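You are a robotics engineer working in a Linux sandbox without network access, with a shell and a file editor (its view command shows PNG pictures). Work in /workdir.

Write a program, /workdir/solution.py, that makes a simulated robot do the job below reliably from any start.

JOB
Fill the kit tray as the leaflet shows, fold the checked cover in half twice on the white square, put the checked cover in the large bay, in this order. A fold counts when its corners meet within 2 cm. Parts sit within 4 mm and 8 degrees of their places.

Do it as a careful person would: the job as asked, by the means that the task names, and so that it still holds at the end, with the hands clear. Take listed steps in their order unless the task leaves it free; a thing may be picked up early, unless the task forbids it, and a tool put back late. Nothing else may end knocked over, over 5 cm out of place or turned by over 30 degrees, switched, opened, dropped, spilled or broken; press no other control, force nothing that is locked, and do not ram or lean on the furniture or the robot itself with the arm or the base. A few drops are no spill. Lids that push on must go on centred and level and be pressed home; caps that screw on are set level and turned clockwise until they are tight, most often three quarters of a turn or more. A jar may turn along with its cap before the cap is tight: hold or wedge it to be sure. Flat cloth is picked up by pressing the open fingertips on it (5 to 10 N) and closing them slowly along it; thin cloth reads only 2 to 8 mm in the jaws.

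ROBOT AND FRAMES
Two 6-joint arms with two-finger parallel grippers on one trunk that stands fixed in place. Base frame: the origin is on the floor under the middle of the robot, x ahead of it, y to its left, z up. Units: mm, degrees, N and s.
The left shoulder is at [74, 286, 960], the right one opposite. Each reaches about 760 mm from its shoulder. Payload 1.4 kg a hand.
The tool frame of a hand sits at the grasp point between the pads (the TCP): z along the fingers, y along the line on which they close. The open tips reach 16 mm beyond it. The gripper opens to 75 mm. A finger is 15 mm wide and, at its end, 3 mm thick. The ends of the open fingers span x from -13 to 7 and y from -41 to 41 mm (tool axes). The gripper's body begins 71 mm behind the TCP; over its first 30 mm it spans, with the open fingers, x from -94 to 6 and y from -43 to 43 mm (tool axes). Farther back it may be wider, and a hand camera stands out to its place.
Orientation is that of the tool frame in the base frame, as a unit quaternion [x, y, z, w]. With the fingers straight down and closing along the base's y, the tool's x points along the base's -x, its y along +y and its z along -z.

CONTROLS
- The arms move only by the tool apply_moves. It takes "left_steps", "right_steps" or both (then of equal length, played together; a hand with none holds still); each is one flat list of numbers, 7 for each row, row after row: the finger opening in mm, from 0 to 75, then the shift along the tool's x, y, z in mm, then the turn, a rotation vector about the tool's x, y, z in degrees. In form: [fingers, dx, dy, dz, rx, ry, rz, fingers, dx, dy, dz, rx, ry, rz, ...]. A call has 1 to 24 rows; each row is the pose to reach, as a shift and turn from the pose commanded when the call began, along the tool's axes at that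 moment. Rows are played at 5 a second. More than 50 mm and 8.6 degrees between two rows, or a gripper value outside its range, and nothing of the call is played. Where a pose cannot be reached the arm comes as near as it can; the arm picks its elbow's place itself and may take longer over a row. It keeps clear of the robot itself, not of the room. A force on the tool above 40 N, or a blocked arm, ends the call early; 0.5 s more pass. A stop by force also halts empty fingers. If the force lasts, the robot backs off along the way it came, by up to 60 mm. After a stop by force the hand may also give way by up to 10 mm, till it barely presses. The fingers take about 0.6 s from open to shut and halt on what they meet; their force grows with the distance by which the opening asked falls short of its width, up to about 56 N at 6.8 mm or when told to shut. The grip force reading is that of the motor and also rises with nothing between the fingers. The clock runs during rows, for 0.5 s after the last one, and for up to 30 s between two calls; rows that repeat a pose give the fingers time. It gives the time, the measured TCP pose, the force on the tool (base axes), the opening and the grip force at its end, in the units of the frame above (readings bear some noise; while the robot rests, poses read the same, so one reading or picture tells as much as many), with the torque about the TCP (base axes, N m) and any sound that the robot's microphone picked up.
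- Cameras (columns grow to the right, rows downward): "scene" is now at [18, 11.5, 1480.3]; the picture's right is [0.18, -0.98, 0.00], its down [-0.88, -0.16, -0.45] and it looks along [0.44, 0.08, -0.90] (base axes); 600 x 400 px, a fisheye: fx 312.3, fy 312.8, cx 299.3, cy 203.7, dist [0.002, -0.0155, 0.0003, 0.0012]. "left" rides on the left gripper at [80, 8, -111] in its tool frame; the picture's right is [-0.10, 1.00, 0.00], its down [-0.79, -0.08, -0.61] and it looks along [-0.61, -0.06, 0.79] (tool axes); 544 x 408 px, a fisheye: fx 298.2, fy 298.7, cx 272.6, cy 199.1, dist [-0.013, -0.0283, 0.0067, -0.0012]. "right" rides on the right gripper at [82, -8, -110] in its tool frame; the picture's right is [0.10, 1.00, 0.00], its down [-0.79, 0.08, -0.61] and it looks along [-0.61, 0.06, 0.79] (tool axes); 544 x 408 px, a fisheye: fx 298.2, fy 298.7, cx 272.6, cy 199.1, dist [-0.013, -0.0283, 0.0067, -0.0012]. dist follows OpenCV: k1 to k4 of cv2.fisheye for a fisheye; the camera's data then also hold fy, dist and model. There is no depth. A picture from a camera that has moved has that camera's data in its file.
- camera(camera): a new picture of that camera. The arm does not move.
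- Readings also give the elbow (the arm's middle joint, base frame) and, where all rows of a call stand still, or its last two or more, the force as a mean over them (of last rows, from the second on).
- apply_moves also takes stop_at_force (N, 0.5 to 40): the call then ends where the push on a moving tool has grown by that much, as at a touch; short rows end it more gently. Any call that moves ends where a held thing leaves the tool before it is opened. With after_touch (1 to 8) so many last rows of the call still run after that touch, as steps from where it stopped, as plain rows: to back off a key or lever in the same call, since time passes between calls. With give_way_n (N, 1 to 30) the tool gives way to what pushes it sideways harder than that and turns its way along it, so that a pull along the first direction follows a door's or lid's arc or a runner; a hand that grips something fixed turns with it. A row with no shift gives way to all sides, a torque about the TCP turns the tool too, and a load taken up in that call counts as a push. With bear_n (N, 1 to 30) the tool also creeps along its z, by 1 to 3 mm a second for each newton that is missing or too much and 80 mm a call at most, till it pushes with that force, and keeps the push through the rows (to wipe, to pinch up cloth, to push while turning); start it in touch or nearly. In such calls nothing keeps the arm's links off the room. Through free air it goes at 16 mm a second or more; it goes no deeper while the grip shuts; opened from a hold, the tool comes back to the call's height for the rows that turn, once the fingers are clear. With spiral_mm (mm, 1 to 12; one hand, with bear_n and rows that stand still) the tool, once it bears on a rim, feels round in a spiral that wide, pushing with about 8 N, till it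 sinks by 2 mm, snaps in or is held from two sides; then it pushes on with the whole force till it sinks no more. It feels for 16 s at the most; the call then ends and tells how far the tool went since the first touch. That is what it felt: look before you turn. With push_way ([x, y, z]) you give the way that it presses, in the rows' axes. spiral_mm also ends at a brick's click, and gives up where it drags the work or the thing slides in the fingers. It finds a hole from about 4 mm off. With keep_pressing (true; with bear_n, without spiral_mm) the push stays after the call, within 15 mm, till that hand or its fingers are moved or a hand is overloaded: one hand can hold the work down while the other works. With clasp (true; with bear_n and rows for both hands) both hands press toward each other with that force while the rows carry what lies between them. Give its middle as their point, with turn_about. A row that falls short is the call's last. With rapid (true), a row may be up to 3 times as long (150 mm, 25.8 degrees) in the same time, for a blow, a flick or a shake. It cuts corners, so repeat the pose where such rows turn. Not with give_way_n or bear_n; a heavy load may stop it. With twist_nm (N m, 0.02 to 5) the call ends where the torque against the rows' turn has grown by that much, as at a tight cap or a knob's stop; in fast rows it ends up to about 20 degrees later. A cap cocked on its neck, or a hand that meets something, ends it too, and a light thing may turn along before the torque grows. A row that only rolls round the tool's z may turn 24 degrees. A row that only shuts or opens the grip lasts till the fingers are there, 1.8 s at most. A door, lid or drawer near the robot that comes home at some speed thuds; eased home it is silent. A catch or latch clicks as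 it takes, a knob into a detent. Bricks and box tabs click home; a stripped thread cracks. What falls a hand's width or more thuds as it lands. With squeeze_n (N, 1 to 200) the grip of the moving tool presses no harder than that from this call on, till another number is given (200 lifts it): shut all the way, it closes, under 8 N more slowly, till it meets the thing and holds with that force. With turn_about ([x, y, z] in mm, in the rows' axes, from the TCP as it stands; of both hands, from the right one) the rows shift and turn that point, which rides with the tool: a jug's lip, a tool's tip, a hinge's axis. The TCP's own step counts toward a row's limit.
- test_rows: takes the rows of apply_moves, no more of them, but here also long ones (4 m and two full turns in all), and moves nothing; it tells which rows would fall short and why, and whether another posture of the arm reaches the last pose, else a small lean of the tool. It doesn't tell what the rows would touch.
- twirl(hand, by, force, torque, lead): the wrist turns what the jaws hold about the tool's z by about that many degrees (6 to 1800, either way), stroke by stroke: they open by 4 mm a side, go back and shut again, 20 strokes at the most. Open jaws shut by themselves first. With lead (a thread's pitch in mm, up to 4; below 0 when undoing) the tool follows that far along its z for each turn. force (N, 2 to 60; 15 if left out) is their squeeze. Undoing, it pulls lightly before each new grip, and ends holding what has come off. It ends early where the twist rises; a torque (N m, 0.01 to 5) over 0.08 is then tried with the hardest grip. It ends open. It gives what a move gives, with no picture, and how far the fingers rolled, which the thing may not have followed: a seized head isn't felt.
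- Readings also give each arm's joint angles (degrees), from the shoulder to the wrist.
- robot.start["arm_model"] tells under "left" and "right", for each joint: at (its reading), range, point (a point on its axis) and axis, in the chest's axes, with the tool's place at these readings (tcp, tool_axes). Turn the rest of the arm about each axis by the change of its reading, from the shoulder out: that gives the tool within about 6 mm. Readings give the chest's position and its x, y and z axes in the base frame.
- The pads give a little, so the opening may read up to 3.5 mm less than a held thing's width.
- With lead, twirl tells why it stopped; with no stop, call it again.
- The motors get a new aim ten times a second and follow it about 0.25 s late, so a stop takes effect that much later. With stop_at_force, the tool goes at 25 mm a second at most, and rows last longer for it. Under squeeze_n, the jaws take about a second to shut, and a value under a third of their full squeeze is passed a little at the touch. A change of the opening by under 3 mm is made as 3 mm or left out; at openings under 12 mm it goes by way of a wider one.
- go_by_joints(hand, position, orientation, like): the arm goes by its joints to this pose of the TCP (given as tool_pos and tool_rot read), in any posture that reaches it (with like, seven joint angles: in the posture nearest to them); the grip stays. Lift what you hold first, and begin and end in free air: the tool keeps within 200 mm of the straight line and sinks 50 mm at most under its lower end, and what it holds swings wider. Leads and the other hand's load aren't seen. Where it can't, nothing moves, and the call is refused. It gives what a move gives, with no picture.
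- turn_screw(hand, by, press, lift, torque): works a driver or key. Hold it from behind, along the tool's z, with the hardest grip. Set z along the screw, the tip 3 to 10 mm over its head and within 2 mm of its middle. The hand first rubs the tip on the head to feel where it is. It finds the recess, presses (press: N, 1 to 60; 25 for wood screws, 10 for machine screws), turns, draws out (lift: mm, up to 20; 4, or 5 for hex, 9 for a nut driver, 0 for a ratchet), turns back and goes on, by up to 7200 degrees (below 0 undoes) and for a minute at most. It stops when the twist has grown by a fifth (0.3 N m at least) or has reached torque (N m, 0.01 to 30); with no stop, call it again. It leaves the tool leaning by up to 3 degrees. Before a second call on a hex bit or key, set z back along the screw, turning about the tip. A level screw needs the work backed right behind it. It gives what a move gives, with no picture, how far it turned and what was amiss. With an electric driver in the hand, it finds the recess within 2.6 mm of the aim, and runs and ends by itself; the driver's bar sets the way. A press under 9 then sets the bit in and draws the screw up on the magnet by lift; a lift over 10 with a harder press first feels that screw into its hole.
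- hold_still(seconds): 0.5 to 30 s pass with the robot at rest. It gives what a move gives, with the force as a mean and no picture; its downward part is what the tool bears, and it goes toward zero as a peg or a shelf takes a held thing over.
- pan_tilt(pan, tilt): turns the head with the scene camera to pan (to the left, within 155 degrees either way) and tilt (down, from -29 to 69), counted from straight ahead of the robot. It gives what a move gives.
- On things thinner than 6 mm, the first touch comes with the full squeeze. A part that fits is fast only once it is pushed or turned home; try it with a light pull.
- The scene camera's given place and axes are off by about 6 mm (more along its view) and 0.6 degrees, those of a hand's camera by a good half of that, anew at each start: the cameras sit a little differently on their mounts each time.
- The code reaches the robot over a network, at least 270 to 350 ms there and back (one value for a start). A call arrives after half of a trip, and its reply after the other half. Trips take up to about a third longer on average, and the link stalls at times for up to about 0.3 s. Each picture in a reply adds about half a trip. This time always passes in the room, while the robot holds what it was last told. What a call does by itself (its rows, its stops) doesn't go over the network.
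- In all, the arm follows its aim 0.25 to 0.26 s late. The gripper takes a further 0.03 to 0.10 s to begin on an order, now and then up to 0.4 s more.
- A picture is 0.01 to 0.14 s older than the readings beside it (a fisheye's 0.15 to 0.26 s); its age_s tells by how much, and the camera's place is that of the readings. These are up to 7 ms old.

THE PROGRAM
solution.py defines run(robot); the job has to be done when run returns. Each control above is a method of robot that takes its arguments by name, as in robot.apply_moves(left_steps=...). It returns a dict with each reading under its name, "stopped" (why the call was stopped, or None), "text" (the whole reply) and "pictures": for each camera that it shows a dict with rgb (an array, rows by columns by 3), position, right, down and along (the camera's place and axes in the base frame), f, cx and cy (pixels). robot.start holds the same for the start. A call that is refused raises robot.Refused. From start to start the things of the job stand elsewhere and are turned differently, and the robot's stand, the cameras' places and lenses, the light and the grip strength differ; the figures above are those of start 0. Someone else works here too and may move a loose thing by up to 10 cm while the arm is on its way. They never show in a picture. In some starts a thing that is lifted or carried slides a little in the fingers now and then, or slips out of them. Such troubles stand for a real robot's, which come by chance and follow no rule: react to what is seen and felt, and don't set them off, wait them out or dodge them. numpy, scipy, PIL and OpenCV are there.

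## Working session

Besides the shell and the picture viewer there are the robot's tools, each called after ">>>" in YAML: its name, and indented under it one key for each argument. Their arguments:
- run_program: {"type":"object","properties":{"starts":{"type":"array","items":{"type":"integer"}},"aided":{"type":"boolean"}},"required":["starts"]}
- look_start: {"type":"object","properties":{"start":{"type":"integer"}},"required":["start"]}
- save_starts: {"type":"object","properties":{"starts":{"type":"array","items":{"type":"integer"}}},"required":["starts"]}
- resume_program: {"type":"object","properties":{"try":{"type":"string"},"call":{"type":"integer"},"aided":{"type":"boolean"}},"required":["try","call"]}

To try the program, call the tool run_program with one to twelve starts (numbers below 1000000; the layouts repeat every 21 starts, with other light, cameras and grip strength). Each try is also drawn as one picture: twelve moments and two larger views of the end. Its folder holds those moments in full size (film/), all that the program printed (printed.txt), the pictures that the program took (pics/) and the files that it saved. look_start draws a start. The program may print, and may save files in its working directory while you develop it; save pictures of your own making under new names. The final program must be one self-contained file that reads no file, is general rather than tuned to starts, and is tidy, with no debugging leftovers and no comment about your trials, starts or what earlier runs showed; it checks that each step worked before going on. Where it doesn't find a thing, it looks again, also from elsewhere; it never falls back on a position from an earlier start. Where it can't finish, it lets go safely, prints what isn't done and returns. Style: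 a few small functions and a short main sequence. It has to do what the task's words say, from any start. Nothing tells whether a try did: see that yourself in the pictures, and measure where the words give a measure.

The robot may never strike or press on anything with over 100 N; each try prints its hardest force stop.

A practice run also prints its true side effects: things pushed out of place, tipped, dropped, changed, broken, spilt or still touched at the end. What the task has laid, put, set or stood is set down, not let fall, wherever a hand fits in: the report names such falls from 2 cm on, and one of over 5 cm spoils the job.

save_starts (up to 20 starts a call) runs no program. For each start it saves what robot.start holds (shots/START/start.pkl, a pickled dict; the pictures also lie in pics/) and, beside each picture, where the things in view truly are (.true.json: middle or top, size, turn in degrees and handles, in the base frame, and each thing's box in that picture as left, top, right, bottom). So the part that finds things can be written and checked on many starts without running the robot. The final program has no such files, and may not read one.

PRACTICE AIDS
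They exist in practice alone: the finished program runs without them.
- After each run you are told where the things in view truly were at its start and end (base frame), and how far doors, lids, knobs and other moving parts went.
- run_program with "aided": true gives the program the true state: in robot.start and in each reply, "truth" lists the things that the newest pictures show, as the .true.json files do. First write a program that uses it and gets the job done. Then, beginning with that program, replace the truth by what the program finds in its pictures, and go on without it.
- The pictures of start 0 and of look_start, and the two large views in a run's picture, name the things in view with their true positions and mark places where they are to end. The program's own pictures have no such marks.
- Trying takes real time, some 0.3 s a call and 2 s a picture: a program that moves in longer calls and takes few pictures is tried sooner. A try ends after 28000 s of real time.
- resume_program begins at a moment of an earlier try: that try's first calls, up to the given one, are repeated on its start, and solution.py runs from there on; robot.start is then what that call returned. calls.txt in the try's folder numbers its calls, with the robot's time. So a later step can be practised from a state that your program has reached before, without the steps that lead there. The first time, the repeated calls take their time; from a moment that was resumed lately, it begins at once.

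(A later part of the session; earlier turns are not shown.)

```bash
cd /workdir; cat src/b_vision.py src/c_cover.py src/d_bench.py
```

```text
# ---------------------------------------------------------------- pictures

class View:
    """A fisheye picture and the pose (p, r) of its camera. red and blue are logs of their ratio to green."""

    def __init__(self, picture):
        self.rgb = np.asarray(picture['rgb'], np.float32)
        self.p = np.array(picture['position'], float)
        self.r = Rotation.from_matrix(np.array([picture[k] for k in ('right', 'down', 'along')]).T).as_matrix()
        self.focal = np.array([picture['f'], picture['fy']])
        self.centre = np.array([picture['cx'], picture['cy']])
        self.dist = np.array(picture['dist'])
        self.soft = cv2.GaussianBlur(self.rgb, (0, 0), 0.7)
        red, green, blue = np.moveaxis(np.log(self.soft + 6), 2, 0)
        self.red, self.blue, self.light = red - green, blue - green, self.soft.max(2)

    def stretch(self, angle):
        s, k = angle * angle, self.dist
        return 1 + s * (k[0] + s * (k[1] + s * (k[2] + s * k[3])))

    def pixels(self, points):
        """Where points in the camera's own axes show."""
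        off = np.hypot(points[..., 0], points[..., 1]) + 1e-9
        angle = np.minimum(np.arctan2(off, points[..., 2]), 1.4)
        return points[..., :2] * (angle * self.stretch(angle) / off)[..., None] * self.focal + self.centre

    def own(self, points):
        return (np.asarray(points, float) - self.p) @ self.r

    def project(self, points):
        return self.pixels(self.own(points))

    def rays(self, pixels):
        m = (np.asarray(pixels, float) - self.centre) / self.focal
        angle = off = norm(m) + 1e-9
        for _ in range(6):
            angle = off / self.stretch(angle)
        return np.concatenate([m * (np.sin(angle) / off)[..., None], np.cos(angle)[..., None]], -1) @ self.r.T

    def on_level(self, pixels, height):
        rays = self.rays(pixels)
        return self.p + rays * ((TABLE + height - self.p[2]) / rays[..., 2])[..., None]


def sample(image, pixels):
    """The image at the pixels; zero outside it."""
    flat = pixels.astype(np.float32).reshape(-1, pixels.shape[-2], 2)
    return cv2.remap(image, flat, None, cv2.INTER_LINEAR).reshape(pixels.shape[:-1] + image.shape[2:])


def blur(image, sigma):
    return cv2.GaussianBlur(image.astype(np.float32), (0, 0), sigma)


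def disc(radius):
    return cv2.getStructuringElement(cv2.MORPH_ELLIPSE, (2 * radius + 1, 2 * radius + 1))


def grow(mask, radius):
    return cv2.dilate(mask.astype(np.uint8), disc(radius)) > 0


def shrink(mask, radius):
    return cv2.erode(mask.astype(np.uint8), disc(radius)) > 0


def dark(view):
    """The robot's own dark grey, and the black corners of the picture."""
    rgb = blur(view.rgb, 1.2)
    top = rgb.max(2)
    return grow(shrink(((top - rgb.min(2) < 0.25 * top) & (top < 135)) | (top < 35), 1), 1)


def wood(view):
    return (view.red + view.blue < 0.08) & (view.red - view.blue > 0.33) & (view.red > 0) & (view.light > 50)


def table_red(view):
    return (view.red + view.blue > 0.1) & (view.red > 0.22) & (view.blue < 0.05)


def white(view):
    return (view.soft.min(2) > 0.7 * view.light) & (view.light > 115)


def teal(view):
    return (view.red < -0.28) & (abs(view.blue) < 0.3) & (view.light > 40)


# An outline is an array of samples: a point, a point farther along the edge and a point on its darker side.

def straight(a, b, outward, spacing=6.0):
    a, b = np.array(a, float), np.array(b, float)
    n = max(2, int(norm(b - a) / spacing))
    points = a + (b - a) * ((np.arange(n) + 0.5) / n)[:, None]
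    return np.stack([points, points + 0.2 * unit(b - a), points + 0.2 * np.array(outward)], 1)


def circle(centre, radius, outward=1, n=36):
    a = np.arange(n) * 2 * np.pi / n
    spokes = np.stack([np.cos(a), np.sin(a), 0 * a], 1)
    points = np.array(centre) + radius * spokes
    return np.stack([points, points + 0.2 * np.cross(UP, spokes), points + 0.2 * outward * spokes], 1)


def edge_points(view, shade, outline, span, usable):
    """For each sample, the sharpest fall of shade within span pixels across it: place, normal, whether found."""
    seen = view.pixels(outline)
    start, along = seen[:, 0], unit(seen[:, 1] - seen[:, 0])
    across = along[:, ::-1] * [-1, 1]
    across *= np.sign((across * (seen[:, 2] - start)).sum(1))[:, None]
    steps = np.arange(-span - 1, span + 1.01, 0.5)
    spots = start[:, None] + across[:, None] * steps[:, None]
    profile = sum(sample(shade, spots + k * along[:, None]) for k in (-1, 0, 1)) / 3
    fall = profile[:, :-2] - profile[:, 2:]
    best, rows = fall[:, 1:-1].argmax(1) + 1, np.arange(len(fall))
    before, peak, after = fall[rows, best - 1], fall[rows, best], fall[rows, best + 1]
    offset = steps[best + 1] + 0.25 * (before - after) / np.minimum(before - 2 * peak + after, -1e-6)
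    visible = sample(usable, start[None])[0] > 0.99
    return start + across * offset[:, None], across, visible & (peak >= np.maximum(before, after)) & (peak > 0.02), visible


def fit_outline(view, shade, model, spread, spans, usable):
    """Fit the numbers of model, zero to within spread, to the edges. Gives them and each sample's fit and sight."""
    x = np.zeros(len(spread))
    usable = usable.astype(np.float32)
    for span in spans:
        targets, across, found, visible = edge_points(view, shade, model(x), span, usable)

        def misses(y):
            return ((view.pixels(model(y)[:, 0]) - targets) * across).sum(1)
        slopes = np.stack([(misses(x + 0.01 * e) - misses(x)) / 0.01 for e in np.eye(len(x))], 1)
        for _ in range(4):
            miss = misses(x)
            weights = found / (1 + (miss / (0.25 * span)) ** 2) / span ** 2
            prior = 1 / np.array(spread, float) ** 2
            x = x - np.linalg.solve(slopes.T @ (slopes * weights[:, None]) + np.diag(prior),
                                    slopes.T @ (weights * miss) + prior * x)
    return x, found & (abs(misses(x)) < 0.8), visible


def brightness(view):
    light = view.soft[..., 1] ** 1.5
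    return light / (1.5 * blur(light, 12) + 10)


# ---------------------------------------------------------------- the tray

TRAY_HALF = np.array([100.0, 163.0])
WALL_TOP, CUP_TOP, PEG_TOP, FLOOR = 26.0, 19.0, 36.0, 5.0
WALLS = [((-98, -161), (-98, 161)), ((98, -161), (98, 161)), ((-98, -161), (98, -161)), ((-98, 161), (98, 161)),
         ((-98, 31), (98, 31))]
CUPS = [((0, 66), 13.8), ((-64, 66), 27.1), ((-64, 128), 24.95)]
PEGS = [(64, 128), (64, 66), (0, 128)]


def tray_outline(half=2.0):
    """Both edges of the light tops of the walls and cups, about the tray's middle on the table."""
    parts = []
    for a, b in WALLS:
        a, b = np.array([*a, WALL_TOP]), np.array([*b, WALL_TOP])
        along = unit(b - a)
        for side in (np.cross(UP, along), -np.cross(UP, along)):
            parts.append(straight(a + 4 * along + half * side, b - 4 * along + half * side, side))
    for centre, radius in CUPS:
        parts += [circle([*centre, CUP_TOP], radius + s * half, s) for s in (1, -1)]
    return np.concatenate(parts)


TRAY_EDGES, TRAY_RIDGES = tray_outline(), tray_outline(0.0)[::3, 0]


def fit_tray(view, p, r, spans, usable):
    """Refine the tray's pose (p, r) in the camera's axes. Also gives the share and count of the edges that fit."""
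    def model(x):
        return TRAY_EDGES @ (r @ turn(x[3:])).T + p + x[:3]
    x, good, visible = fit_outline(view, brightness(view), model, [30] * 3 + [8] * 3, spans, usable)
    return p + x[:3], r @ turn(x[3:]), good.sum() / max(visible.sum(), 1), good.sum()


def ridges(view, width):
    light = np.log(view.soft[..., 1] + 10)
    return np.minimum(cv2.morphologyEx(light, cv2.MORPH_TOPHAT, disc(width)), 0.2) * wood(view)


def search_tray(view, p, r, usable):
    """The tray's pose in a hand camera's axes, where the camera may point some degrees off."""
    ridge = blur(ridges(view, 5) * usable, 2.5)
    grid = np.arange(-9, 9.1, 0.75)
    guesses = []
    for roll in np.arange(-7.5, 7.6, 1.5):
        spins = turn([(a, b, roll) for a in grid for b in grid])
        scores = sample(ridge, view.pixels((TRAY_RIDGES @ r.T + p) @ spins.transpose(0, 2, 1))).sum(1)
        guesses += [(scores[i], spins[i]) for i in np.argsort(-scores)[:1]]
    guesses.sort(key=lambda guess: -guess[0])
    fits = [fit_tray(view, spin @ p, spin @ r, (6, 5, 4, 3, 2, 2), usable) for _, spin in guesses[:3]]
    return max(fits, key=lambda fit: fit[3])


# ---------------------------------------------------------------- the table as the head sees it

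SQUARE_HALF = 182.0
LEAFLET = np.array([[-96.0, -210, 0], [-96, 210, 0], [58, 210, 265], [58, -210, 265]])


def placed(points, place):
    """Points of a thing that stands on the table at place = (x, y, yaw)."""
    return points @ about(2, place[2]).T + at(place)


def rectangle(half_x, half_y, height=0.0):
    return np.array([[-half_x, -half_y, height], [-half_x, half_y, height], [half_x, half_y, height],
                     [half_x, -half_y, height]])


def border(corners, spacing=6.0):
    """The outline of a flat, light polygon."""
    middle = corners.mean(0)
    return np.concatenate([straight(a, b, unit((a + b) / 2 - middle), spacing)
                           for a, b in zip(corners, np.roll(corners, -1, 0))])


def scan(view, terms, low, high, steps):
    """The place (x, y, yaw) from low to high at which the terms (image, points) add up highest, and that sum."""
    low, high, steps = (np.array(a, float) for a in (low, high, steps))
    for _ in range(2):
        xs, ys, yaws = (np.arange(a, b + 1e-6, step) for a, b, step in zip(low, high, steps))
        spots = np.stack(np.meshgrid(xs, ys, [TABLE], indexing='ij'), -1).reshape(-1, 1, 3)
        scores = np.array([sum(sample(image, view.project(spots + points @ about(2, yaw).T)).mean(1)
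                               for image, points in terms) for yaw in yaws])
        i, j = np.unravel_index(scores.argmax(), scores.shape)
        best = np.array([*spots[j, 0, :2], yaws[i]])
        reach = steps * (high > low)
        low, high, steps = best - reach, best + reach, steps / 4
    return best, scores.max()


def scan_shape(view, inside, outside, corners, low, high, steps):
    """Find a polygon that has one thing just inside its border and another just outside."""
    rim = border(corners, 45)
    out = 70 * (rim[:, 2] - rim[:, 0])
    return scan(view, [(blur(inside, 1.5), rim[:, 0] - out), (blur(outside, 1.5), rim[:, 0] + out)], low, high, steps)


def scan_tray(view):
    return scan_shape(view, wood(view), ~wood(view), rectangle(*TRAY_HALF, 20), (180, -480, -24), (640, 160, 24),
                      (12, 12, 6))


def scan_table(view):
    """The places of the tray, the white square and the leaflet's stand."""
    tray, sure = scan_tray(view)
    square, surer = scan_shape(view, white(view) + 0.6 * grow(teal(view), 2), table_red(view),
                               rectangle(SQUARE_HALF, SQUARE_HALF), (250, -100, -6), (620, 500, 6), (12, 12, 6))
    if min(sure, surer) < 1.2:
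        raise Trouble('the tray or the white square is not in sight')
    leaflet, _ = scan_shape(view, white(view), ~white(view), LEAFLET, (square[0] + 200, -250, -6),
                            (square[0] + 500, 500, 6), (12, 12, 6))
    return tray, square, leaflet


def level_head(view, tray, square):
    """Correct the head camera's pose by the tray's and the square's edges. Gives the correction and both places."""
    edges = border(rectangle(SQUARE_HALF, SQUARE_HALF))

    def model(x):
        points = np.concatenate([placed(TRAY_EDGES[::2], tray + x[6:9]), placed(edges, square + x[9:])])
        return (points - view.p - x[:3]) @ turn(x[3:6]) @ view.r
    usable = ~grow(teal(view), 4) & ~grow(dark(view), 2)
    x, _, _ = fit_outline(view, brightness(view), model, [6, 6, 9, .6, .6, .6] + [10, 10, 2] * 2,
                          (3, 2, 2, 1.5, 1.5), usable)
    return x[:6], tray + x[6:9], square + x[9:]


# ---------------------------------------------------------------- the gripper in its own camera

def finger_outline(width):
    tip, knee, root = np.array([[6.7, 2.8, 14.4], [7.0, 7.4, -12.8], [7.0, 20.3, -44.0]])
    inner, heel, back = np.array([[6.7, 0.0, 14.4], [-7.0, 0.1, 14.7], [-45.0, 0.8, -37.0]])
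    edges = [(tip, knee, (0, -1, 0), 2.5), (knee, root, (0, -1, 0), 2.2), (inner, heel, (0, 1, 0), 2.5),
             (heel, back, (0, 1, 0), 3.5), (inner, tip, (-1, 0, -1), 0.7)]
    one = np.concatenate([straight(0.9 * a + 0.1 * b, 0.1 * a + 0.9 * b, side, step) for a, b, side, step in edges])
    one = one + [0, width / 2, 0]
    return np.concatenate([one, one * [1, -1, 1]])


def fit_mount(view, p, r, width):
    """Where the camera, given as (p, r) in the tool's axes, really sits, by the fingers' outline in its picture."""
    edges = finger_outline(width)
    shade = view.light / 150
    grid = np.arange(-12, 12.1, 1.5)
    shifts = np.stack(np.meshgrid(grid, grid, grid), -1).reshape(-1, 1, 3)
    soft, inward = blur(shade, 1.2), 6 * (edges[:, 2] - edges[:, 0])
    contrast = sum(s * sample(soft, view.pixels((edges[:, 0] - s * inward - p - shifts) @ r)) for s in (1, -1))
    p = p + shifts[np.minimum(contrast, 0.4).mean(1).argmax(), 0]
    x, good, _ = fit_outline(view, shade, lambda x: (edges - p - x[:3]) @ turn(x[3:]) @ r, [3] * 3 + [0.2] * 3,
                             (3, 2, 2, 2), np.ones(shade.shape))
    return p + x[:3], good.mean()


# ---------------------------------------------------------------- finding the cover

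def from_above(view, image, middle, half, step, height=2.0):
    """The image as it would show straight from above on a level round middle, and the places of its pixels."""
    offsets = np.arange(-half, half + 0.1, step)
    grid = at(middle, height) + np.stack(np.meshgrid(offsets, offsets, [0], indexing='ij'), -1)[:, :, 0]
    return sample(image.astype(np.float32), view.project(grid)), grid


class Cover:
    """The cover as it lies near middle: its outline, four corners (anticlockwise), sides and how well it fills them."""

    def __init__(self, view, middle):
        shade, grid = from_above(view, -view.red * (abs(view.blue) < 0.35), middle, 400, 1.5)
        mask = shrink(grow(shade > 0.19, 16), 16)
        contours = cv2.findContours(mask.astype(np.uint8), cv2.RETR_EXTERNAL, cv2.CHAIN_APPROX_NONE)[0]
        if not contours or max(map(cv2.contourArea, contours)) < 3000:
            raise Trouble('the cover is not in sight')
        columns, rows = max(contours, key=cv2.contourArea)[:, 0].T
        self.outline = grid[rows, columns] - 2 * UP
        flat = self.outline[:, :2].astype(np.float32)
        box = np.array([at(xy) for xy in cv2.boxPoints(cv2.minAreaRect(flat))])
        self.middle = box.mean(0)
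        box = np.array(sorted(box, key=lambda corner: heading(corner - self.middle)))
        self.sides = np.sort(norm(box[:2] - box[1:3]))
        self.filled = cv2.contourArea(flat) / self.sides.prod()
        self.corners = np.array([self.corner(box[k], box[k - 1], box[k - 3]) for k in range(4)])

    def corner(self, near, before, after):
        """Where the edges meet that run from near the one point toward the other two."""
        axes = unit(np.array([before, after]) - near)
        own = (self.outline - near) @ axes.T
        lines = []
        for along, across in (own.T, own.T[::-1]):
            edge = (along > across + 10) & (along < 75) & (across < 35)
            lines.append(np.polyfit(along[edge], across[edge], 1) if edge.sum() > 8 else (0, 0))
        (a, b), (c, d) = lines
        return near + np.linalg.solve([[-a, 1], [1, -c]], [b, d]) @ axes

    def crossing(self, point, way):
        """Where a line from a point within the cover leaves it."""
        offsets = self.outline - point
        edge = (abs(offsets @ np.cross(UP, way)) < 12) & (offsets @ way > 0)
        return point + way * np.median(offsets[edge] @ way)


# ---------------------------------------------------------------- keeping clear

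@lru_cache
def hand_balls(opening):
    """Balls (x, y, z, radius) that cover the fingers, the gripper's body and its camera, in the tool's axes."""
    levels, back, thick = np.array([[-62, -44, -37, -13, 15.5], [-94, -94, -46, -28, -8], [20.3, 20.3, 17, 7.4, 2.8]])
    balls = [(x, side * (opening / 2 + t), z, 0) for z in (15.5, 11, 6, 0, -6, -13, -21, -29, -37, -44, -62)
             for x in np.linspace(np.interp(z, levels, back), 7, 4) for t in (0, np.interp(z, levels, thick))
             for side in (1, -1)]
    balls += [(x, y, z, 10) for x in (-84, -60, -30, -4) for y in (-33, 0, 33) for z in (-68, -95)]
    balls += [(x, 0, -130, 14) for x in (15, 38, 61)]
    return np.array(balls + [(-44, 0, -125, 42), (-44, 0, -166, 40), (92, 0, -123, 23)], float)


def gap_between(a, b):
    return (cdist(a[:, :3], b[:, :3]) - a[:, 3:] - b[:, 3]).min()


class Bench:
    """What stands on the table: places (x, y, yaw) of the fixtures, and the parts by name."""

    def __init__(self, robot):
        self.robot, self.head_error = robot, np.zeros(6)
        self.tray = self.square = self.leaflet = None
        self.parts, self.arms = {}, []

    def look(self):
        """The head's view of the table, with the arms out of its way."""
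        for arm in self.arms:
            arm.park()
        view = View(self.robot.camera(camera='scene')['pictures']['scene'])
        view.p, view.r = view.p + self.head_error[:3], turn(self.head_error[3:]) @ view.r
        return view

    def posts(self, but):
        """Upright obstacles as rows (x, y of one end, x, y of the other, radius, height)."""
        shapes = [(a, b, 2, WALL_TOP) for a, b in WALLS] + [(c, c, radius + 2, CUP_TOP) for c, radius in CUPS]
        shapes += [(c, c, 5, PEG_TOP) for c in PEGS]
        posts = [(*placed(np.array([*a, 0]), self.tray)[:2], *placed(np.array([*b, 0]), self.tray)[:2], *size)
                 for a, b, *size in shapes]
        return np.array(posts + [part.post() for name, part in self.parts.items() if name != but], float)

    def clearance(self, balls, but=None):
        """The least room that the balls leave to the table and all on it but one part."""
        points, radii = balls[:, :3] - TABLE * UP, balls[:, 3]
        room = points[:, 2]
        if self.tray is not None:
            posts = self.posts(but)
            offset, span = points[:, None, :2] - posts[:, :2], posts[:, 2:4] - posts[:, :2]
            share = np.clip((offset * span).sum(2) / ((span * span).sum(1) + 1e-9), 0, 1)
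            beside, above = norm(offset - share[..., None] * span) - posts[:, 4], points[:, 2:] - posts[:, 5]
            gaps = np.where((beside > 0) & (above > 0), np.hypot(beside, above), np.maximum(beside, above))
            own = (balls[:, :3] - at(self.leaflet)) @ about(2, self.leaflet[2])
            front = (own - LEAFLET[0]) @ unit(np.cross(LEAFLET[3] - LEAFLET[0], [0, 1, 0]))
            stand = np.max([front, abs(own[:, 1]) - LEAFLET[1, 1], own[:, 2] - LEAFLET[2, 2]], 0)
            room = np.min([room, gaps.min(1), stand - 8], 0)
        return (room - radii).min()
```

```bash
cd /workdir; cat src/f_calibrate.py src/h_cloth.py
```

```text
# ---------------------------------------------------------------- calibration

def lookouts(arm, tray, count=9):
    """Joint angles, as unlike as can be, from which the hand's camera sees the tray from a safe height."""
    dice = np.random.default_rng(0)
    options = []
    for _ in range(1500):
        r = facing(dice.uniform(-120, 120), dice.uniform(-10, 35)) @ about(0, dice.uniform(-12, 12))
        camera = placed(np.array([0, 50, 20]), tray) - r @ [-0.45, 0, 0.89] * dice.uniform(200, 380)
        p = camera - r @ arm.mount[0]
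        farthest = tray[0] + (200 if p[1] < tray[1] - 80 else 110)
        if 875 < p[2] < 1050 and 270 < p[0] < farthest and camera[0] > 220 and camera[2] > 905:
            options.append(arm.angles(p, r))
    options = np.array([q for q in options if in_range(q, 12)])
    scaled = options * [2.5, 1, 1, 0.7, 0.7, 0.4]
    chosen = [norm(scaled - scaled.mean(0)).argmin()]
    while len(chosen) < count:
        chosen.append(norm(scaled[:, None] - scaled[chosen]).min(1).argmax())
    route = [chosen.pop(0)]
    while chosen:
        route.append(chosen.pop(norm(options[chosen] - options[route[-1]]).argmin()))
    return options[route]


def fit_errors(arm, sights, tray):
    """Set the arm's errors so that its camera sees the tray where it did. Gives the misses, in mm."""
    def misses(errors):
        arm.errors = errors
        rows = []
        for q, (p, r) in sights:
            camera, axes = arm.camera_pose(q)
            rows.append([*camera + axes @ p - at(tray), *5 * turn_of(axes @ r @ about(2, -tray[2]))])
        return np.array(rows)
    fit = least_squares(lambda e: np.concatenate([misses(e).ravel() / 0.7, (e - USUAL_ERRORS) / ERROR_SPREAD]),
                        arm.errors, loss='soft_l1', x_scale=ERROR_SPREAD, ftol=1e-4)
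    return norm(misses(fit.x))


def unhidden(view):
    usable = ~grow(dark(view), 3)
    usable[:3] = usable[-3:] = usable[:, :3] = usable[:, -3:] = False
    return usable


def calibrate(arm, tray):
    """Learn the arm's errors and its camera's mount from several looks at the tray. True if they agree."""
    sights, shots = [], []
    for q in lookouts(arm, tray):
        arm.travel(q, rest=3)
        view = arm.look()
        shots.append(view.rgb)
        p, r, share, count = search_tray(view, view.own(at(tray)), view.r.T @ about(2, tray[2]), unhidden(view))
        if share > 0.6 and count > 200:
            sights.append((arm.q, (p, r)))
            fit_errors(arm, sights, tray)
    view.light = blur(np.percentile(shots, 75, axis=0).max(2), 0.7)
    mount, share = fit_mount(view, *arm.mount, 75.0)
    if len(sights) < 6 or share < 0.6:
        return False
    arm.mount = mount, arm.mount[1]
    return np.sort(fit_errors(arm, sights, tray))[-2] < 3.5


# ---------------------------------------------------------------- handling the cover

def tip_pose(spot, r):
    """The tool's pose, turned by r, at which the lowest part of the shut fingertips is at spot."""
    return spot - np.clip(-40 * r[..., 2:, 0], -7, 7) * r[..., 0] - 15.5 * r[..., 2], r


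def holds(arm, spots, ridges, tilts):
    """Ways to pinch up a ridge at the first spot and take it through the others: cost, poses and joint angles.

    The hand leans outward no more than the arm's reach needs, at the first spot with its jaws level."""
    skew, tilt, flip = np.array(list(product(range(-36, 49, 12), tilts, (0, 180)))).T[..., None, None]
    spots, leans = np.array(spots)[:, None], np.arange(0, 53, 4)
    yaw = np.array(ridges)[:, None] + flip + skew
    way = np.where(np.arange(len(spots))[:, None] > 0, heading(spots - arm.base), yaw)
    p, r = tip_pose(spots, about(2, way) @ about(1, -leans) @ about(2, -way) @ facing(yaw, tilt))
    qs = arm.angles(p + 4 * UP, r)
    usable = in_range(qs, 4) & (r[..., 2, 2] < -0.62)
    found = []
    for k in np.flatnonzero(usable.any(2).all(1)):
        least = k, np.arange(len(spots)), usable[k].argmax(1)
        slant = np.degrees(np.arccos(np.clip(-r[least][:, 2, 2], -1, 1)))
        if abs(np.diff(qs[least], axis=0)).max() < 120:
            found.append(((skew[k].item() / 15) ** 2 + (slant[0] / 25) ** 2 + (slant.max() / 30) ** 2,
                          list(zip(p[least], r[least])), qs[least]))
    return found


def plan_holds(spots, ridges, tilts, dearest=np.inf):
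    """The cheapest holds that keep the arms clear of all and of each other: their cost and poses; or None."""
    options = {arm: holds(arm, spots[arm], ridges, tilts[arm.side]) for arm in spots}

    @lru_cache(None)
    def balls(arm, k):
        qs = options[arm][k][2]
        return all(arm.reaches(q) and arm.room(q, 40.0) > 1 for q in qs[::-1]) and [arm.balls(q) for q in qs]
    choices = product(*([(arm, k) for k in range(len(options[arm]))] for arm in spots))
    for cost, choice in sorted(((sum(options[arm][k][0] for arm, k in c), c) for c in choices), key=lambda c: c[0]):
        if cost < dearest and all(balls(*hold) for hold in choice):
            if len(choice) == 1 or all(gap_between(a, b) > 22 for a, b in zip(balls(*choice[0]), balls(*choice[1]))):
                return cost, {arm: options[arm][k][1] for arm, k in choice}
    return None


def carry(poses, step, rest=2, openings=None):
    """Take the hands, in step with each other, in straight lines to their poses."""
    count = max(len(arm.line(*pose, step)) for arm, pose in poses.items())
    aims = {arm: arm.aims([arm.angles(*x) for x in arm.line(*pose, count=count)]) for arm, pose in poses.items()}
    return play({arm: rows + rows[-1:] * rest for arm, rows in aims.items()}, openings or {})


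def holding(arms):
    return all(arm.width > 0.8 for arm in arms)


def pinch(poses, opening=40.0, force=7.0):
    """Press the open fingertips on the cloth and shut them slowly. True if every hand has cloth in it."""
    hovers = [(arm, arm.angles(p + 50 * UP, r)) for arm, (p, r) in poses.items()]
    for arm, q in hovers[::-1]:
        arm.travel(q, opening=opening)
    carry({arm: (p + 12 * UP, r) for arm, (p, r) in poses.items()}, 15)
    aims = {}
    for arm, (p, r) in poses.items():
        arm.settle(p + 6 * UP, r, 1.5, 2)
        path = [arm.angles(p + height * UP, r) for height in (3, 1, 0)]
        rows = arm.aims(path)
        aims[arm] = rows + [rows[-1] + share * strain(path[-1], -force * UP) for share in (0.5, 1, 1)]
    play(aims, {})
    for _ in range(4):
        closing = {arm: np.maximum(0, min(arm.width, opening) - 4 * np.arange(1, 13)) for arm in aims}
        if not play({arm: rows[-1:] * 12 for arm, rows in aims.items()}, closing)['stopped']:
            break
    return holding(poses)


def let_go(arms):
    """Open the fingers by and by and draw them up out of the cloth."""
    poses = {arm: arm.pose() for arm in arms}
    play({arm: arm.aims([arm.angles(p + height * UP, r) for height in (0, 0, 1, 5, 20, 45, 85, 85)])
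          for arm, (p, r) in poses.items()}, {arm: [arm.width + gap for gap in (4, 10, 18, 22)] for arm in arms})


def laying(grip, end, way, length, over=0.0):
    """The spots by which cloth that hangs so long from grip is carried over things and laid down, trailing, to end."""
    top, start = (length + 18) * UP, end - 1.27 * length * way
    lift = [grip + top + over * UP] + [start + top + over * UP] * (over > 0)
    return [grip, *lift, start + top, (start + end) / 2 + 0.52 * top, end + 5 * UP]


def lay(plan):
    """Pinch the cover at the plan's first poses and take it through the others. False if the grip did not hold."""
    grip, lifted, *passing, last = [dict(zip(plan, poses)) for poses in zip(*plan.values())]
    held = pinch(grip)
    if held:
        carry({arm: (p + 30 * UP, r) for arm, (p, r) in grip.items()}, 10)
        held = holding(plan)
    if held:
        carry(lifted, 13, rest=3)
        for poses in passing[:-1]:
            carry(poses, 25, rest=5)
        carry(passing[-1], 12, rest=0)
        carry(last, 12)
        held = holding(plan)
    else:
        carry({arm: (p + 5 * UP, r) for arm, (p, r) in grip.items()}, 10)
    let_go(plan)
    return held


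def cheapest(plans):
    return min((plan for plan in plans if plan), key=lambda plan: plan[0], default=None)


def overhang(bench, middle, way, half):
    """How far a rectangle that lies at middle, turned toward way, stands out over the white square."""
    corners = placed(rectangle(*half), (*middle[:2], heading(way)))
    return max(0.0, abs((corners - at(bench.square))[:, :2]).max() - SQUARE_HALF)


def plan_second_fold(bench, far, near):
    """Holds by which the strip is taken up across its middle, from far to near, and laid down double."""
    left, right = bench.arms
    ridge, plans = unit(far - near), []
    for sense, ahead, back in product((1, -1), (70, 40), (0, 40)):
        way = sense * np.cross(UP, ridge)
        shift = way * ahead - ridge * back
        grips = {left: far - 14 * ridge - 17 * way, right: near + 19 * ridge - 17 * way}
        plan = not overhang(bench, (far + near) / 2 + shift - 70 * way, way, (85, 85)) and plan_holds(
            {arm: laying(grip, grip + shift, way, 165) for arm, grip in grips.items()}, [heading(ridge)] * 5,
            dict(left=(-24,), right=(30, 40)), min((plan[0] for plan in plans), default=np.inf))
        if plan:
            plans.append((plan[0] + 0.01 * norm(shift), plan[1], way))
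    return cheapest(plans)


def plan_first_fold(bench, cover):
    """Holds by which the cover is taken up across its middle and laid down double, well placed for the next fold."""
    left, right = bench.arms
    a, b, c, d = max((np.roll(cover.corners, k, 0) for k in range(4)), key=lambda k: (k[1] - k[0])[0])
    ahead = unit(b - a + c - d)
    ridge, middle = np.cross(UP, ahead), cover.corners.mean(0) + ahead
    grips = {arm: cover.crossing(middle, side * ridge) - 14 * side * ridge for arm, side in ((left, 1), (right, -1))}
    span, plans = norm(grips[left] - grips[right]), []
    for yaw, shift in product((40, 25, 10), (-80, -40, 0, 40)):
        out, along, _ = about(2, yaw).T
        middle = at(bench.square) + [shift, -18, 0]
        over = overhang(bench, middle, out, (72, 150))
        ends = {left: middle - 68 * out + span / 2 * along, right: middle - 68 * out - span / 2 * along}
        plan = over < 45 and plan_holds({arm: laying(grips[arm], ends[arm], -out, 150) for arm in ends},
                                        [heading(ridge)] * 2 + [yaw + 90] * 3, dict(left=(0, -15), right=(0,)))
        later = plan and plan_second_fold(bench, middle + 75 * out, middle - 68 * out)
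        if later:
            plans.append((plan[0] + later[0] + (over / 20) ** 2, plan[1], out))
    return cheapest(plans)


def crease(cover, out):
    """The far and near end of the line that halves the strip, whose open side lies toward out."""
    a, b = sorted(cover.corners, key=lambda corner: corner @ out)[2:]
    ridge = np.cross(unit(a - b), UP)
    ridge *= np.sign(ridge @ out)
    middle = (a + b) / 2 - 70 * ridge
    return cover.crossing(middle, ridge), cover.crossing(middle, -ridge)


def plan_stowing(bench, cover, loose):
    """A hold by which the folded cover is taken at its loose corners, which lie toward loose, and laid in the bay."""
    corner = max(cover.corners, key=lambda corner: corner @ loose)
    outward = unit(corner - cover.middle)
    bay, plans = placed(np.array([0, -65, FLOOR]), bench.tray), []
    for arm, yaw in product(bench.arms, bench.tray[2] + np.array([45, 135, 225, 315])):
        way = about(2, yaw)[:, 0]
        spots = laying(corner - 34 * outward + 2 * UP, bay + 68 * way + 4 * UP, way, 170, 55)
        plans.append(plan_holds({arm: spots}, [heading(outward) + 90] * 2 + [yaw + 90] * 4, {arm.side: (0, 15)}))
    return cheapest(plans)
```

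```bash
cd /workdir; cat exp/common.py exp/clothlib.py exp/g2.py exp/cloth5.py; cat dev/show.py dev/lib.py; cat /tmp/variant
```

```text
import pickle, time
np.set_printoptions(precision=1,suppress=True,linewidth=200)
LOG=[]
def save(): pickle.dump(LOG,open('log.pkl','wb'))
def shot(robot,cam,**kw):
    r=robot.camera(camera=cam); LOG.append(dict(side=cam,pic=r['pictures'][cam],truth=r.get('truth'),**kw)); return r
def tlist(r,name): return [t for t in r['truth'] if t['name']==name]
def setup(robot,sides=('right','left'),true_frame=False):
    bench=Bench(robot); arms={s:Arm(robot,s,bench) for s in ('left','right')}
    for A in arms.values(): A.reset_aim(); A.park()
    robot.pan_tilt(pan=0,tilt=60); robot.hold_still(seconds=1)
    r=shot(robot,'scene',what='first'); v=View(r['pictures']['scene'])
    tray,square,bench.leaflet=scan_table(v)
    x,bench.tray,bench.square=level_head(v,tray,square)
    bench.head_error=x
    T=np.array([*(np.array(tlist(r,'large bay')[0]['top'][:2])+[0,65]),0])
    LOG.append(dict(what='frame',tray=bench.tray,T=T,fix=x,square=bench.square))
    0 and print('tray',bench.tray-T,'square',bench.square[:2]-tlist(r,'white square')[0]['top'][:2],bench.square[2].round(1))
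    if true_frame: bench.tray=T
    for s in sides:
        ok=calibrate(arms[s],bench.tray); arms[s].park(); ok or print(s,ok,arms[s].errors)
    return bench,arms,r,T,x
class Spy:
    def __init__(s,robot): s.robot=robot; s.start=robot.start; s.Refused=robot.Refused; s.n=0
    def __getattr__(s,name):
        f=getattr(s.robot,name)
        def call(**kw):
            import inspect
            s.n+=1; r=f(**kw); t=r.get('text','')
            if name!='test_rows' and ('reach' in t or r.get('stopped') or 'sound' in t):
                print('##',s.n,'>'.join(x.function for x in inspect.stack()[1:6][::-1]),(r.get('stopped') or '')[:90],[l[:170] for l in t.split('\n') if 'reach' in l or 'sound' in l])
            return r
        return call
def save_state(robot,bench,name,**extra):
    robot.hold_still(seconds=.5)
    S=dict(bench={k:v for k,v in bench.__dict__.items() if k not in('robot','arms')},arms=[{k:v for k,v in A.__dict__.items() if k not in('robot','bench','reply')} for A in bench.arms],extra=extra)
    pickle.dump(S,open(f'state_{name}.pkl','wb')); print('state',name,'at call',robot.n)
def load_state(robot,run,name):
    S=pickle.load(open(f'/workdir/runs/{run}/state_{name}.pkl','rb'))
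    bench=Bench(robot); bench.__dict__.update(S['bench'])
    for d in S['arms']:
        A=Arm.__new__(Arm); A.__dict__.update(d); A.robot,A.bench=robot,bench; A.read(robot.start); bench.arms.append(A)
    return bench,S['extra']
def truth(robot,tag):
    r=shot(robot,'scene',what=tag); c=tlist(r,'checked cover')
    return np.array(c[0]['own_corners']),c[0]
def desc(res):
    if res is None: return '-'
    return '%.0f:'%res[0]+','.join('%s%+d/%d'%(A.side[0],heading(np.cross(P[0][1][:,1],UP)),np.degrees(np.arcsin(-P[0][1][2,0]))) for A,P in res[1].items())
TAG=['']
def handshot(A,tag):
    shot(A.robot,A.side,what=TAG[0]+tag,campose=A.camera_pose(),pose=A.pose(),width=A.width)
_pinch,_let_go,_carry=pinch,let_go,carry
def pinch(poses,**kw):
    ok=_pinch(poses,**kw); print('  pinch',[(A.width,(A.pose()[0]-poses[A][0]).round().astype(int).tolist()) for A in poses],end=' ')
    for A in poses: handshot(A,'pinch')
    return ok
def carry(poses,step,**kw):
    if step==15:
        for A in poses: handshot(A,'hover')
    r=_carry(poses,step,**kw)
    if step==13:
        for A in poses: handshot(A,'hang')
    return r
def let_go(arms):
    print('end',[A.width for A in arms])
    for A in arms: handshot(A,'laid')
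    _let_go(arms)
def report(k,way,c):
    B=np.array([way,np.cross(UP,way)]); d=(k-k[3])@B.T
    print('  =>',TAG[0],d[:3].round().astype(int).tolist(),'max %.0f'%norm(k[:,None]-k).max(),'top',c['top_z']-740,'open',c['lies_open'])
def drag(bench,cover):
    L=bench.arms[0]; shift=at(bench.square)+[-45,-35,0]-cover.middle; way=unit(shift); grip=cover.crossing(cover.middle,way)-40*way
    plan=plan_holds({L:[grip,grip+shift+3*UP]},[heading(way)+90]*2,dict(left=(0,)))
    pinch({L:plan[1][L][0]}); carry({L:plan[1][L][1]},10); let_go([L])
def pose_for(A,spot,yaw,tilt=0):
    for t in range(tilt,50,4):
        P=tip_pose(spot,facing(yaw,t))
        if in_range(A.angles(*P),4): return P
    print('unreachable',A.side,spot,yaw); return P
def probe(A,spot,yaw,tag,lift=40,tilt=0,**kw):
    TAG[0]=tag; P=pose_for(A,spot,yaw,tilt); print(tag,end='')
    pinch({A:P},**kw); _carry({A:(P[0]+UP*lift,P[1])},10); handshot(A,'lift')
    _carry({A:(P[0]+UP*5,P[1])},10); print('end',A.width); _let_go([A])
def lean_pose(A,spot,r):
    way=heading(spot-A.base)
    for lean in range(0,50,2):
        P=tip_pose(spot,about(2,way)@about(1,-lean)@about(2,-way)@r)
        if in_range(A.angles(*P),4): break
    return P
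def path(A,poses,rest=1,opening=None):
    a=A.aims([A.angles(*P) for P in poses]); return play({A:a+a[-1:]*rest},{A:opening})
def ends(cover,out):
    "corners: (open-left, open-right, tube-left, tube-right)"
    k=sorted(cover.corners,key=lambda c:c@out); w=np.cross(UP,out)
    return sorted(k[2:],key=lambda c:-c@w)+sorted(k[:2],key=lambda c:-c@w)
def dipped(A,spot,yaw,outward,roll,tilt=0):
    for t in range(tilt,50,4):
        r=turn(np.cross(UP,outward)*roll)@facing(yaw,t); P=tip_pose(spot,r)
        if in_range(A.angles(*P),4): return P
    print('unreachable'); return P
def probe2(A,P,tag,lift=40,**kw):
    TAG[0]=tag; print(tag,end='')
    pinch({A:P},**kw); r=A.pose()[1]; print('level %.1f'%np.degrees(r[2,1]-P[1][2,1]),end=' '); _carry({A:(P[0]+UP*lift,P[1])},10); handshot(A,'lift')
    _carry({A:(P[0]+UP*5,P[1])},10); print('end',A.width); _let_go([A])
def variant():
    import os
    n=int(open('/tmp/variant').read()) if os.path.exists('/tmp/variant') else 0
    open('/tmp/variant','w').write(str(n+1)); return n
ARCS=dict(mid=[(0,0),(0.04,25),(0.15,62),(0.3,95),(0.5,110),(0.7,92),(0.85,58),(0.95,28),(1,12)],
 high=[(0,0),(0.02,35),(0.07,68),(0.15,95),(0.3,122),(0.5,133),(0.7,120),(0.85,90),(0.95,50),(1,14)],
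 low=[(0,0),(0.04,25),(0.15,50),(0.5,60),(0.85,50),(0.95,28),(1,12)])
VAR=[dict(roll=65),dict(arc='high',d=75,roll=30),dict(kind=2,w=50),dict(w=60,roll=65),dict(arc='low',roll=65)]
def run(robot):
  try:
    V=dict(kind=1,d=70,w=40,roll=0,arc='mid',by=.35,short=25); n=variant(); V.update(VAR[n]); print(VAR[n],end='')
    robot=Spy(robot); bench,ex=load_state(robot,'022_start1','strip'); L,R=bench.arms; X=np.array([1.,0,0]); Y=np.array([0,1.,0])
    cover=Cover(bench.look(),bench.square); ol,o_r,tl,tr=ends(cover,X); way=unit(ol-o_r); inn=np.cross(way,UP); inn*=-np.sign(inn@X)
    edge=cover.crossing(o_r+V['d']*inn+40*way,-way); yaw=heading(inn)+180; e=ol+V['d']*inn-V['short']*way; TAG[0]='2'
    if V['kind']==1:
        g=edge+(V['w']/2-6)*way; pinch({L:dipped(L,g+UP,yaw,-way,2)},opening=V['w'])
        rot=lambda t: turn(np.cross(UP,way)*V['roll']*min(1,t/V['by']))@facing(yaw)
    else:
        g=edge+12*way; pinch({L:tip_pose(g,facing(yaw-90,-24))},opening=V['w'])
        rot=lambda t: facing(yaw-90,-24+74*min(1,t/.7))
    prof=np.array(ARCS[V['arc']]); P=lambda t: lean_pose(L,g+(e-g)*t+UP*np.interp(t,*prof.T),rot(t))
    for a,b,tag in((0,.3,'a'),(.3,.6,'b'),(.6,1,'c')):
        path(L,[P(t) for t in np.linspace(a,b,13)[1:]]); handshot(L,tag)
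    p,r=L.pose(); path(L,[(p+UP*h+way*s,r) for h,s in((0,0),(2,4),(5,10),(10,20),(25,35),(50,40),(90,40))],opening=[L.width+6,L.width+14,L.width+20])
    bench.look(); k,c=truth(robot,'2done'); k=k[[1,0,3,2]]; report(k,way,c)
  finally: save()
def run(robot):
  try:
    robot=Spy(robot)
    bench,arms,r,T,x=setup(robot); L,R=arms['left'],arms['right']
    cover=Cover(bench.look(),bench.square); save_state(robot,bench,'flat',T=T)
    a,b,c,d=max((np.roll(cover.corners,k,0) for k in range(4)),key=lambda k:(k[1]-k[0])[0])
    ahead=unit(b-a+c-d); ridge,middle=np.cross(UP,ahead),cover.corners.mean(0)+ahead
    grips={A:cover.crossing(middle,s*ridge)-14*s*ridge for A,s in((L,1),(R,-1))}; span=norm(grips[L]-grips[R])
    out=np.array([1.,0,0]); m=at(bench.square)+[-45,-10,0]
    plan=plan_holds({A:laying(grips[A],m+[-68,s*span/2,0],-out,150) for A,s in((L,1),(R,-1))},[heading(ridge)]*2+[90]*3,dict(left=(0,),right=(0,)))
    TAG[0]='1'; print(desc(plan),end=''); lay(plan[1])
    cover=Cover(bench.look(),bench.square); k,c=truth(robot,'1done'); B=np.array([-out,np.cross(UP,-out)])
    print('  => 1',((k[0]-k[3])@B.T).round(),((k[1]-k[2])@B.T).round(),cover.sides.round())
    save_state(robot,bench,'strip',T=T)
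  finally: save()
import sys; sys.path.insert(0,'/workdir/dev')
from lib import *
run=sys.argv[1]; want=sys.argv[2].split(',') if len(sys.argv)>2 else None; cols=int(sys.argv[3]) if len(sys.argv)>3 else 4
ims=[]
for rn in run.split(','):
  for l in load(rn):
    if 'pic' not in l: continue
    name=l['side'][0]+':'+str(l.get('what'))
    if want and not any(name==w or (w.endswith('*') and name.startswith(w[:-1])) for w in want): continue
    rgb=l['pic']['rgb']
    if l['side']=='scene':
        v=View(l['pic']); c=[t for t in l['truth'] if t['name']=='checked cover'] if l.get('truth') else []
        u=v.project(np.array(c[0]['centre'] if c else [400,200,740.])).astype(int)
        im=cv2.copyMakeBorder(rgb,200,200,200,200,0)[u[1]+140:u[1]+260,u[0]+120:u[0]+280,::-1]
    else: im=rgb[::-1,::-1,::-1][48:,32:512]
    im=cv2.resize(np.ascontiguousarray(im),(400,300),interpolation=cv2.INTER_CUBIC); cv2.putText(im,name,(3,14),0,.5,(0,255,255),1); ims.append(im)
sheet(ims,cols)
import glob,pickle,sys,time,json
for _f in sorted(glob.glob('/workdir/src/[a-y]_*.py')): exec(compile(open(_f).read(),_f,'exec'))
np.set_printoptions(precision=2,suppress=True,linewidth=200)
def load(run): return pickle.load(open(f'/workdir/runs/{run}/log.pkl','rb'))
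def draw(view,pts,col=(0,255,0),im=None,k=2):
    if im is None: im=cv2.resize(view.rgb.astype(np.uint8)[...,::-1],None,fx=k,fy=k,interpolation=cv2.INTER_CUBIC)
    for u in np.reshape(pts,(-1,2)): cv2.circle(im,tuple(int(round(c)) for c in ((u+.5)*k-.5)*4),3,col,-1,cv2.LINE_AA,2)
    return im
def sheet(ims,cols,fn='/workdir/m.png',flip=False):
    ims=[np.ascontiguousarray(i[::-1,::-1]) if flip else i for i in ims]
    while len(ims)%cols: ims.append(np.zeros_like(ims[0]))
    cv2.imwrite(fn,np.vstack([np.hstack(ims[i:i+cols]) for i in range(0,len(ims),cols)]))
def picture(run,name):
    d=json.load(open(f'/workdir/runs/{run}/pics/{name}.json')); d['rgb']=cv2.imread(f'/workdir/runs/{run}/pics/{name}.png')[...,::-1].copy(); return d
class FakeRobot:
    def __init__(s): s.start=pickle.load(open('/workdir/shots/0/start.pkl','rb'))
class FakePart:
    def __init__(s,xy,r,h): s.a=(*xy,*xy,r,h)
    def post(s): return s.a
def fake(s,filled=True):
    from layouts import layout
    Ly=layout(s); rb=FakeRobot(); b=Bench(rb)
    b.square=np.array([*[t for t in Ly if t['name']=='white square'][0]['top'][:2],0.]); b.tray=b.square+[-60,-365,0]
    lf=[t for t in Ly if t['name']=='leaflet']; b.leaflet=np.array([*lf[0]['centre'][:2],lf[0]['yaw']+90]) if lf else b.square+[330,-90,0]
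    if filled: b.parts={i:FakePart(b.tray[:2]+c,r,h) for i,(c,r,h) in enumerate([((64,128),17,61),((64,66),17,61),((0,66),11.5,63),((0,128),25,45),((-64,66),24,50),((-64,128),22,45)])}
    arms=[Arm(rb,x,b) for x in('left','right')]
    for A in arms: A.errors=A.errors*0
    return b,arms,np.array([t for t in Ly if t['name']=='checked cover'][0]['own_corners']),Ly
1
```

```bash
cd /workdir; python3 dev/show.py 026_start1 'l:2*,s:2done' 5; ls runs/026_start1 runs/026_start1/pics; cat runs/026_start1/printed.txt
```

```text
runs/026_start1:
calls.txt
film
film.png
log.pkl
pics
printed.txt
solution.py

runs/026_start1/pics:
112_scene.json
112_scene.png
114_left.json
114_left.png
123_left.json
123_left.png
125_left.json
125_left.png
127_left.json
127_left.png
129_left.json
129_left.png
134_scene.json
134_scene.png
135_scene.json
135_scene.png
{'roll': 65}## 8 <module>>run>pinch>pinch>play stopped in row 4 (left hand): the held thing left the tool; the commanded pose is now the  []
  pinch [(4.1, [-2, 4, 0])] ## 17 _run_code><module>>run>path>play  ['left hand out of reach, approached as far as the arm can: row 5 (row 5: joint 4 at its end (1 is at the shoulder); short by 13.0 mm and 1.0 degrees)']
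  => 2 [[-14, -7], [-16, 6], [-27, 5]] max 29 top 28.0 open 0.27
```

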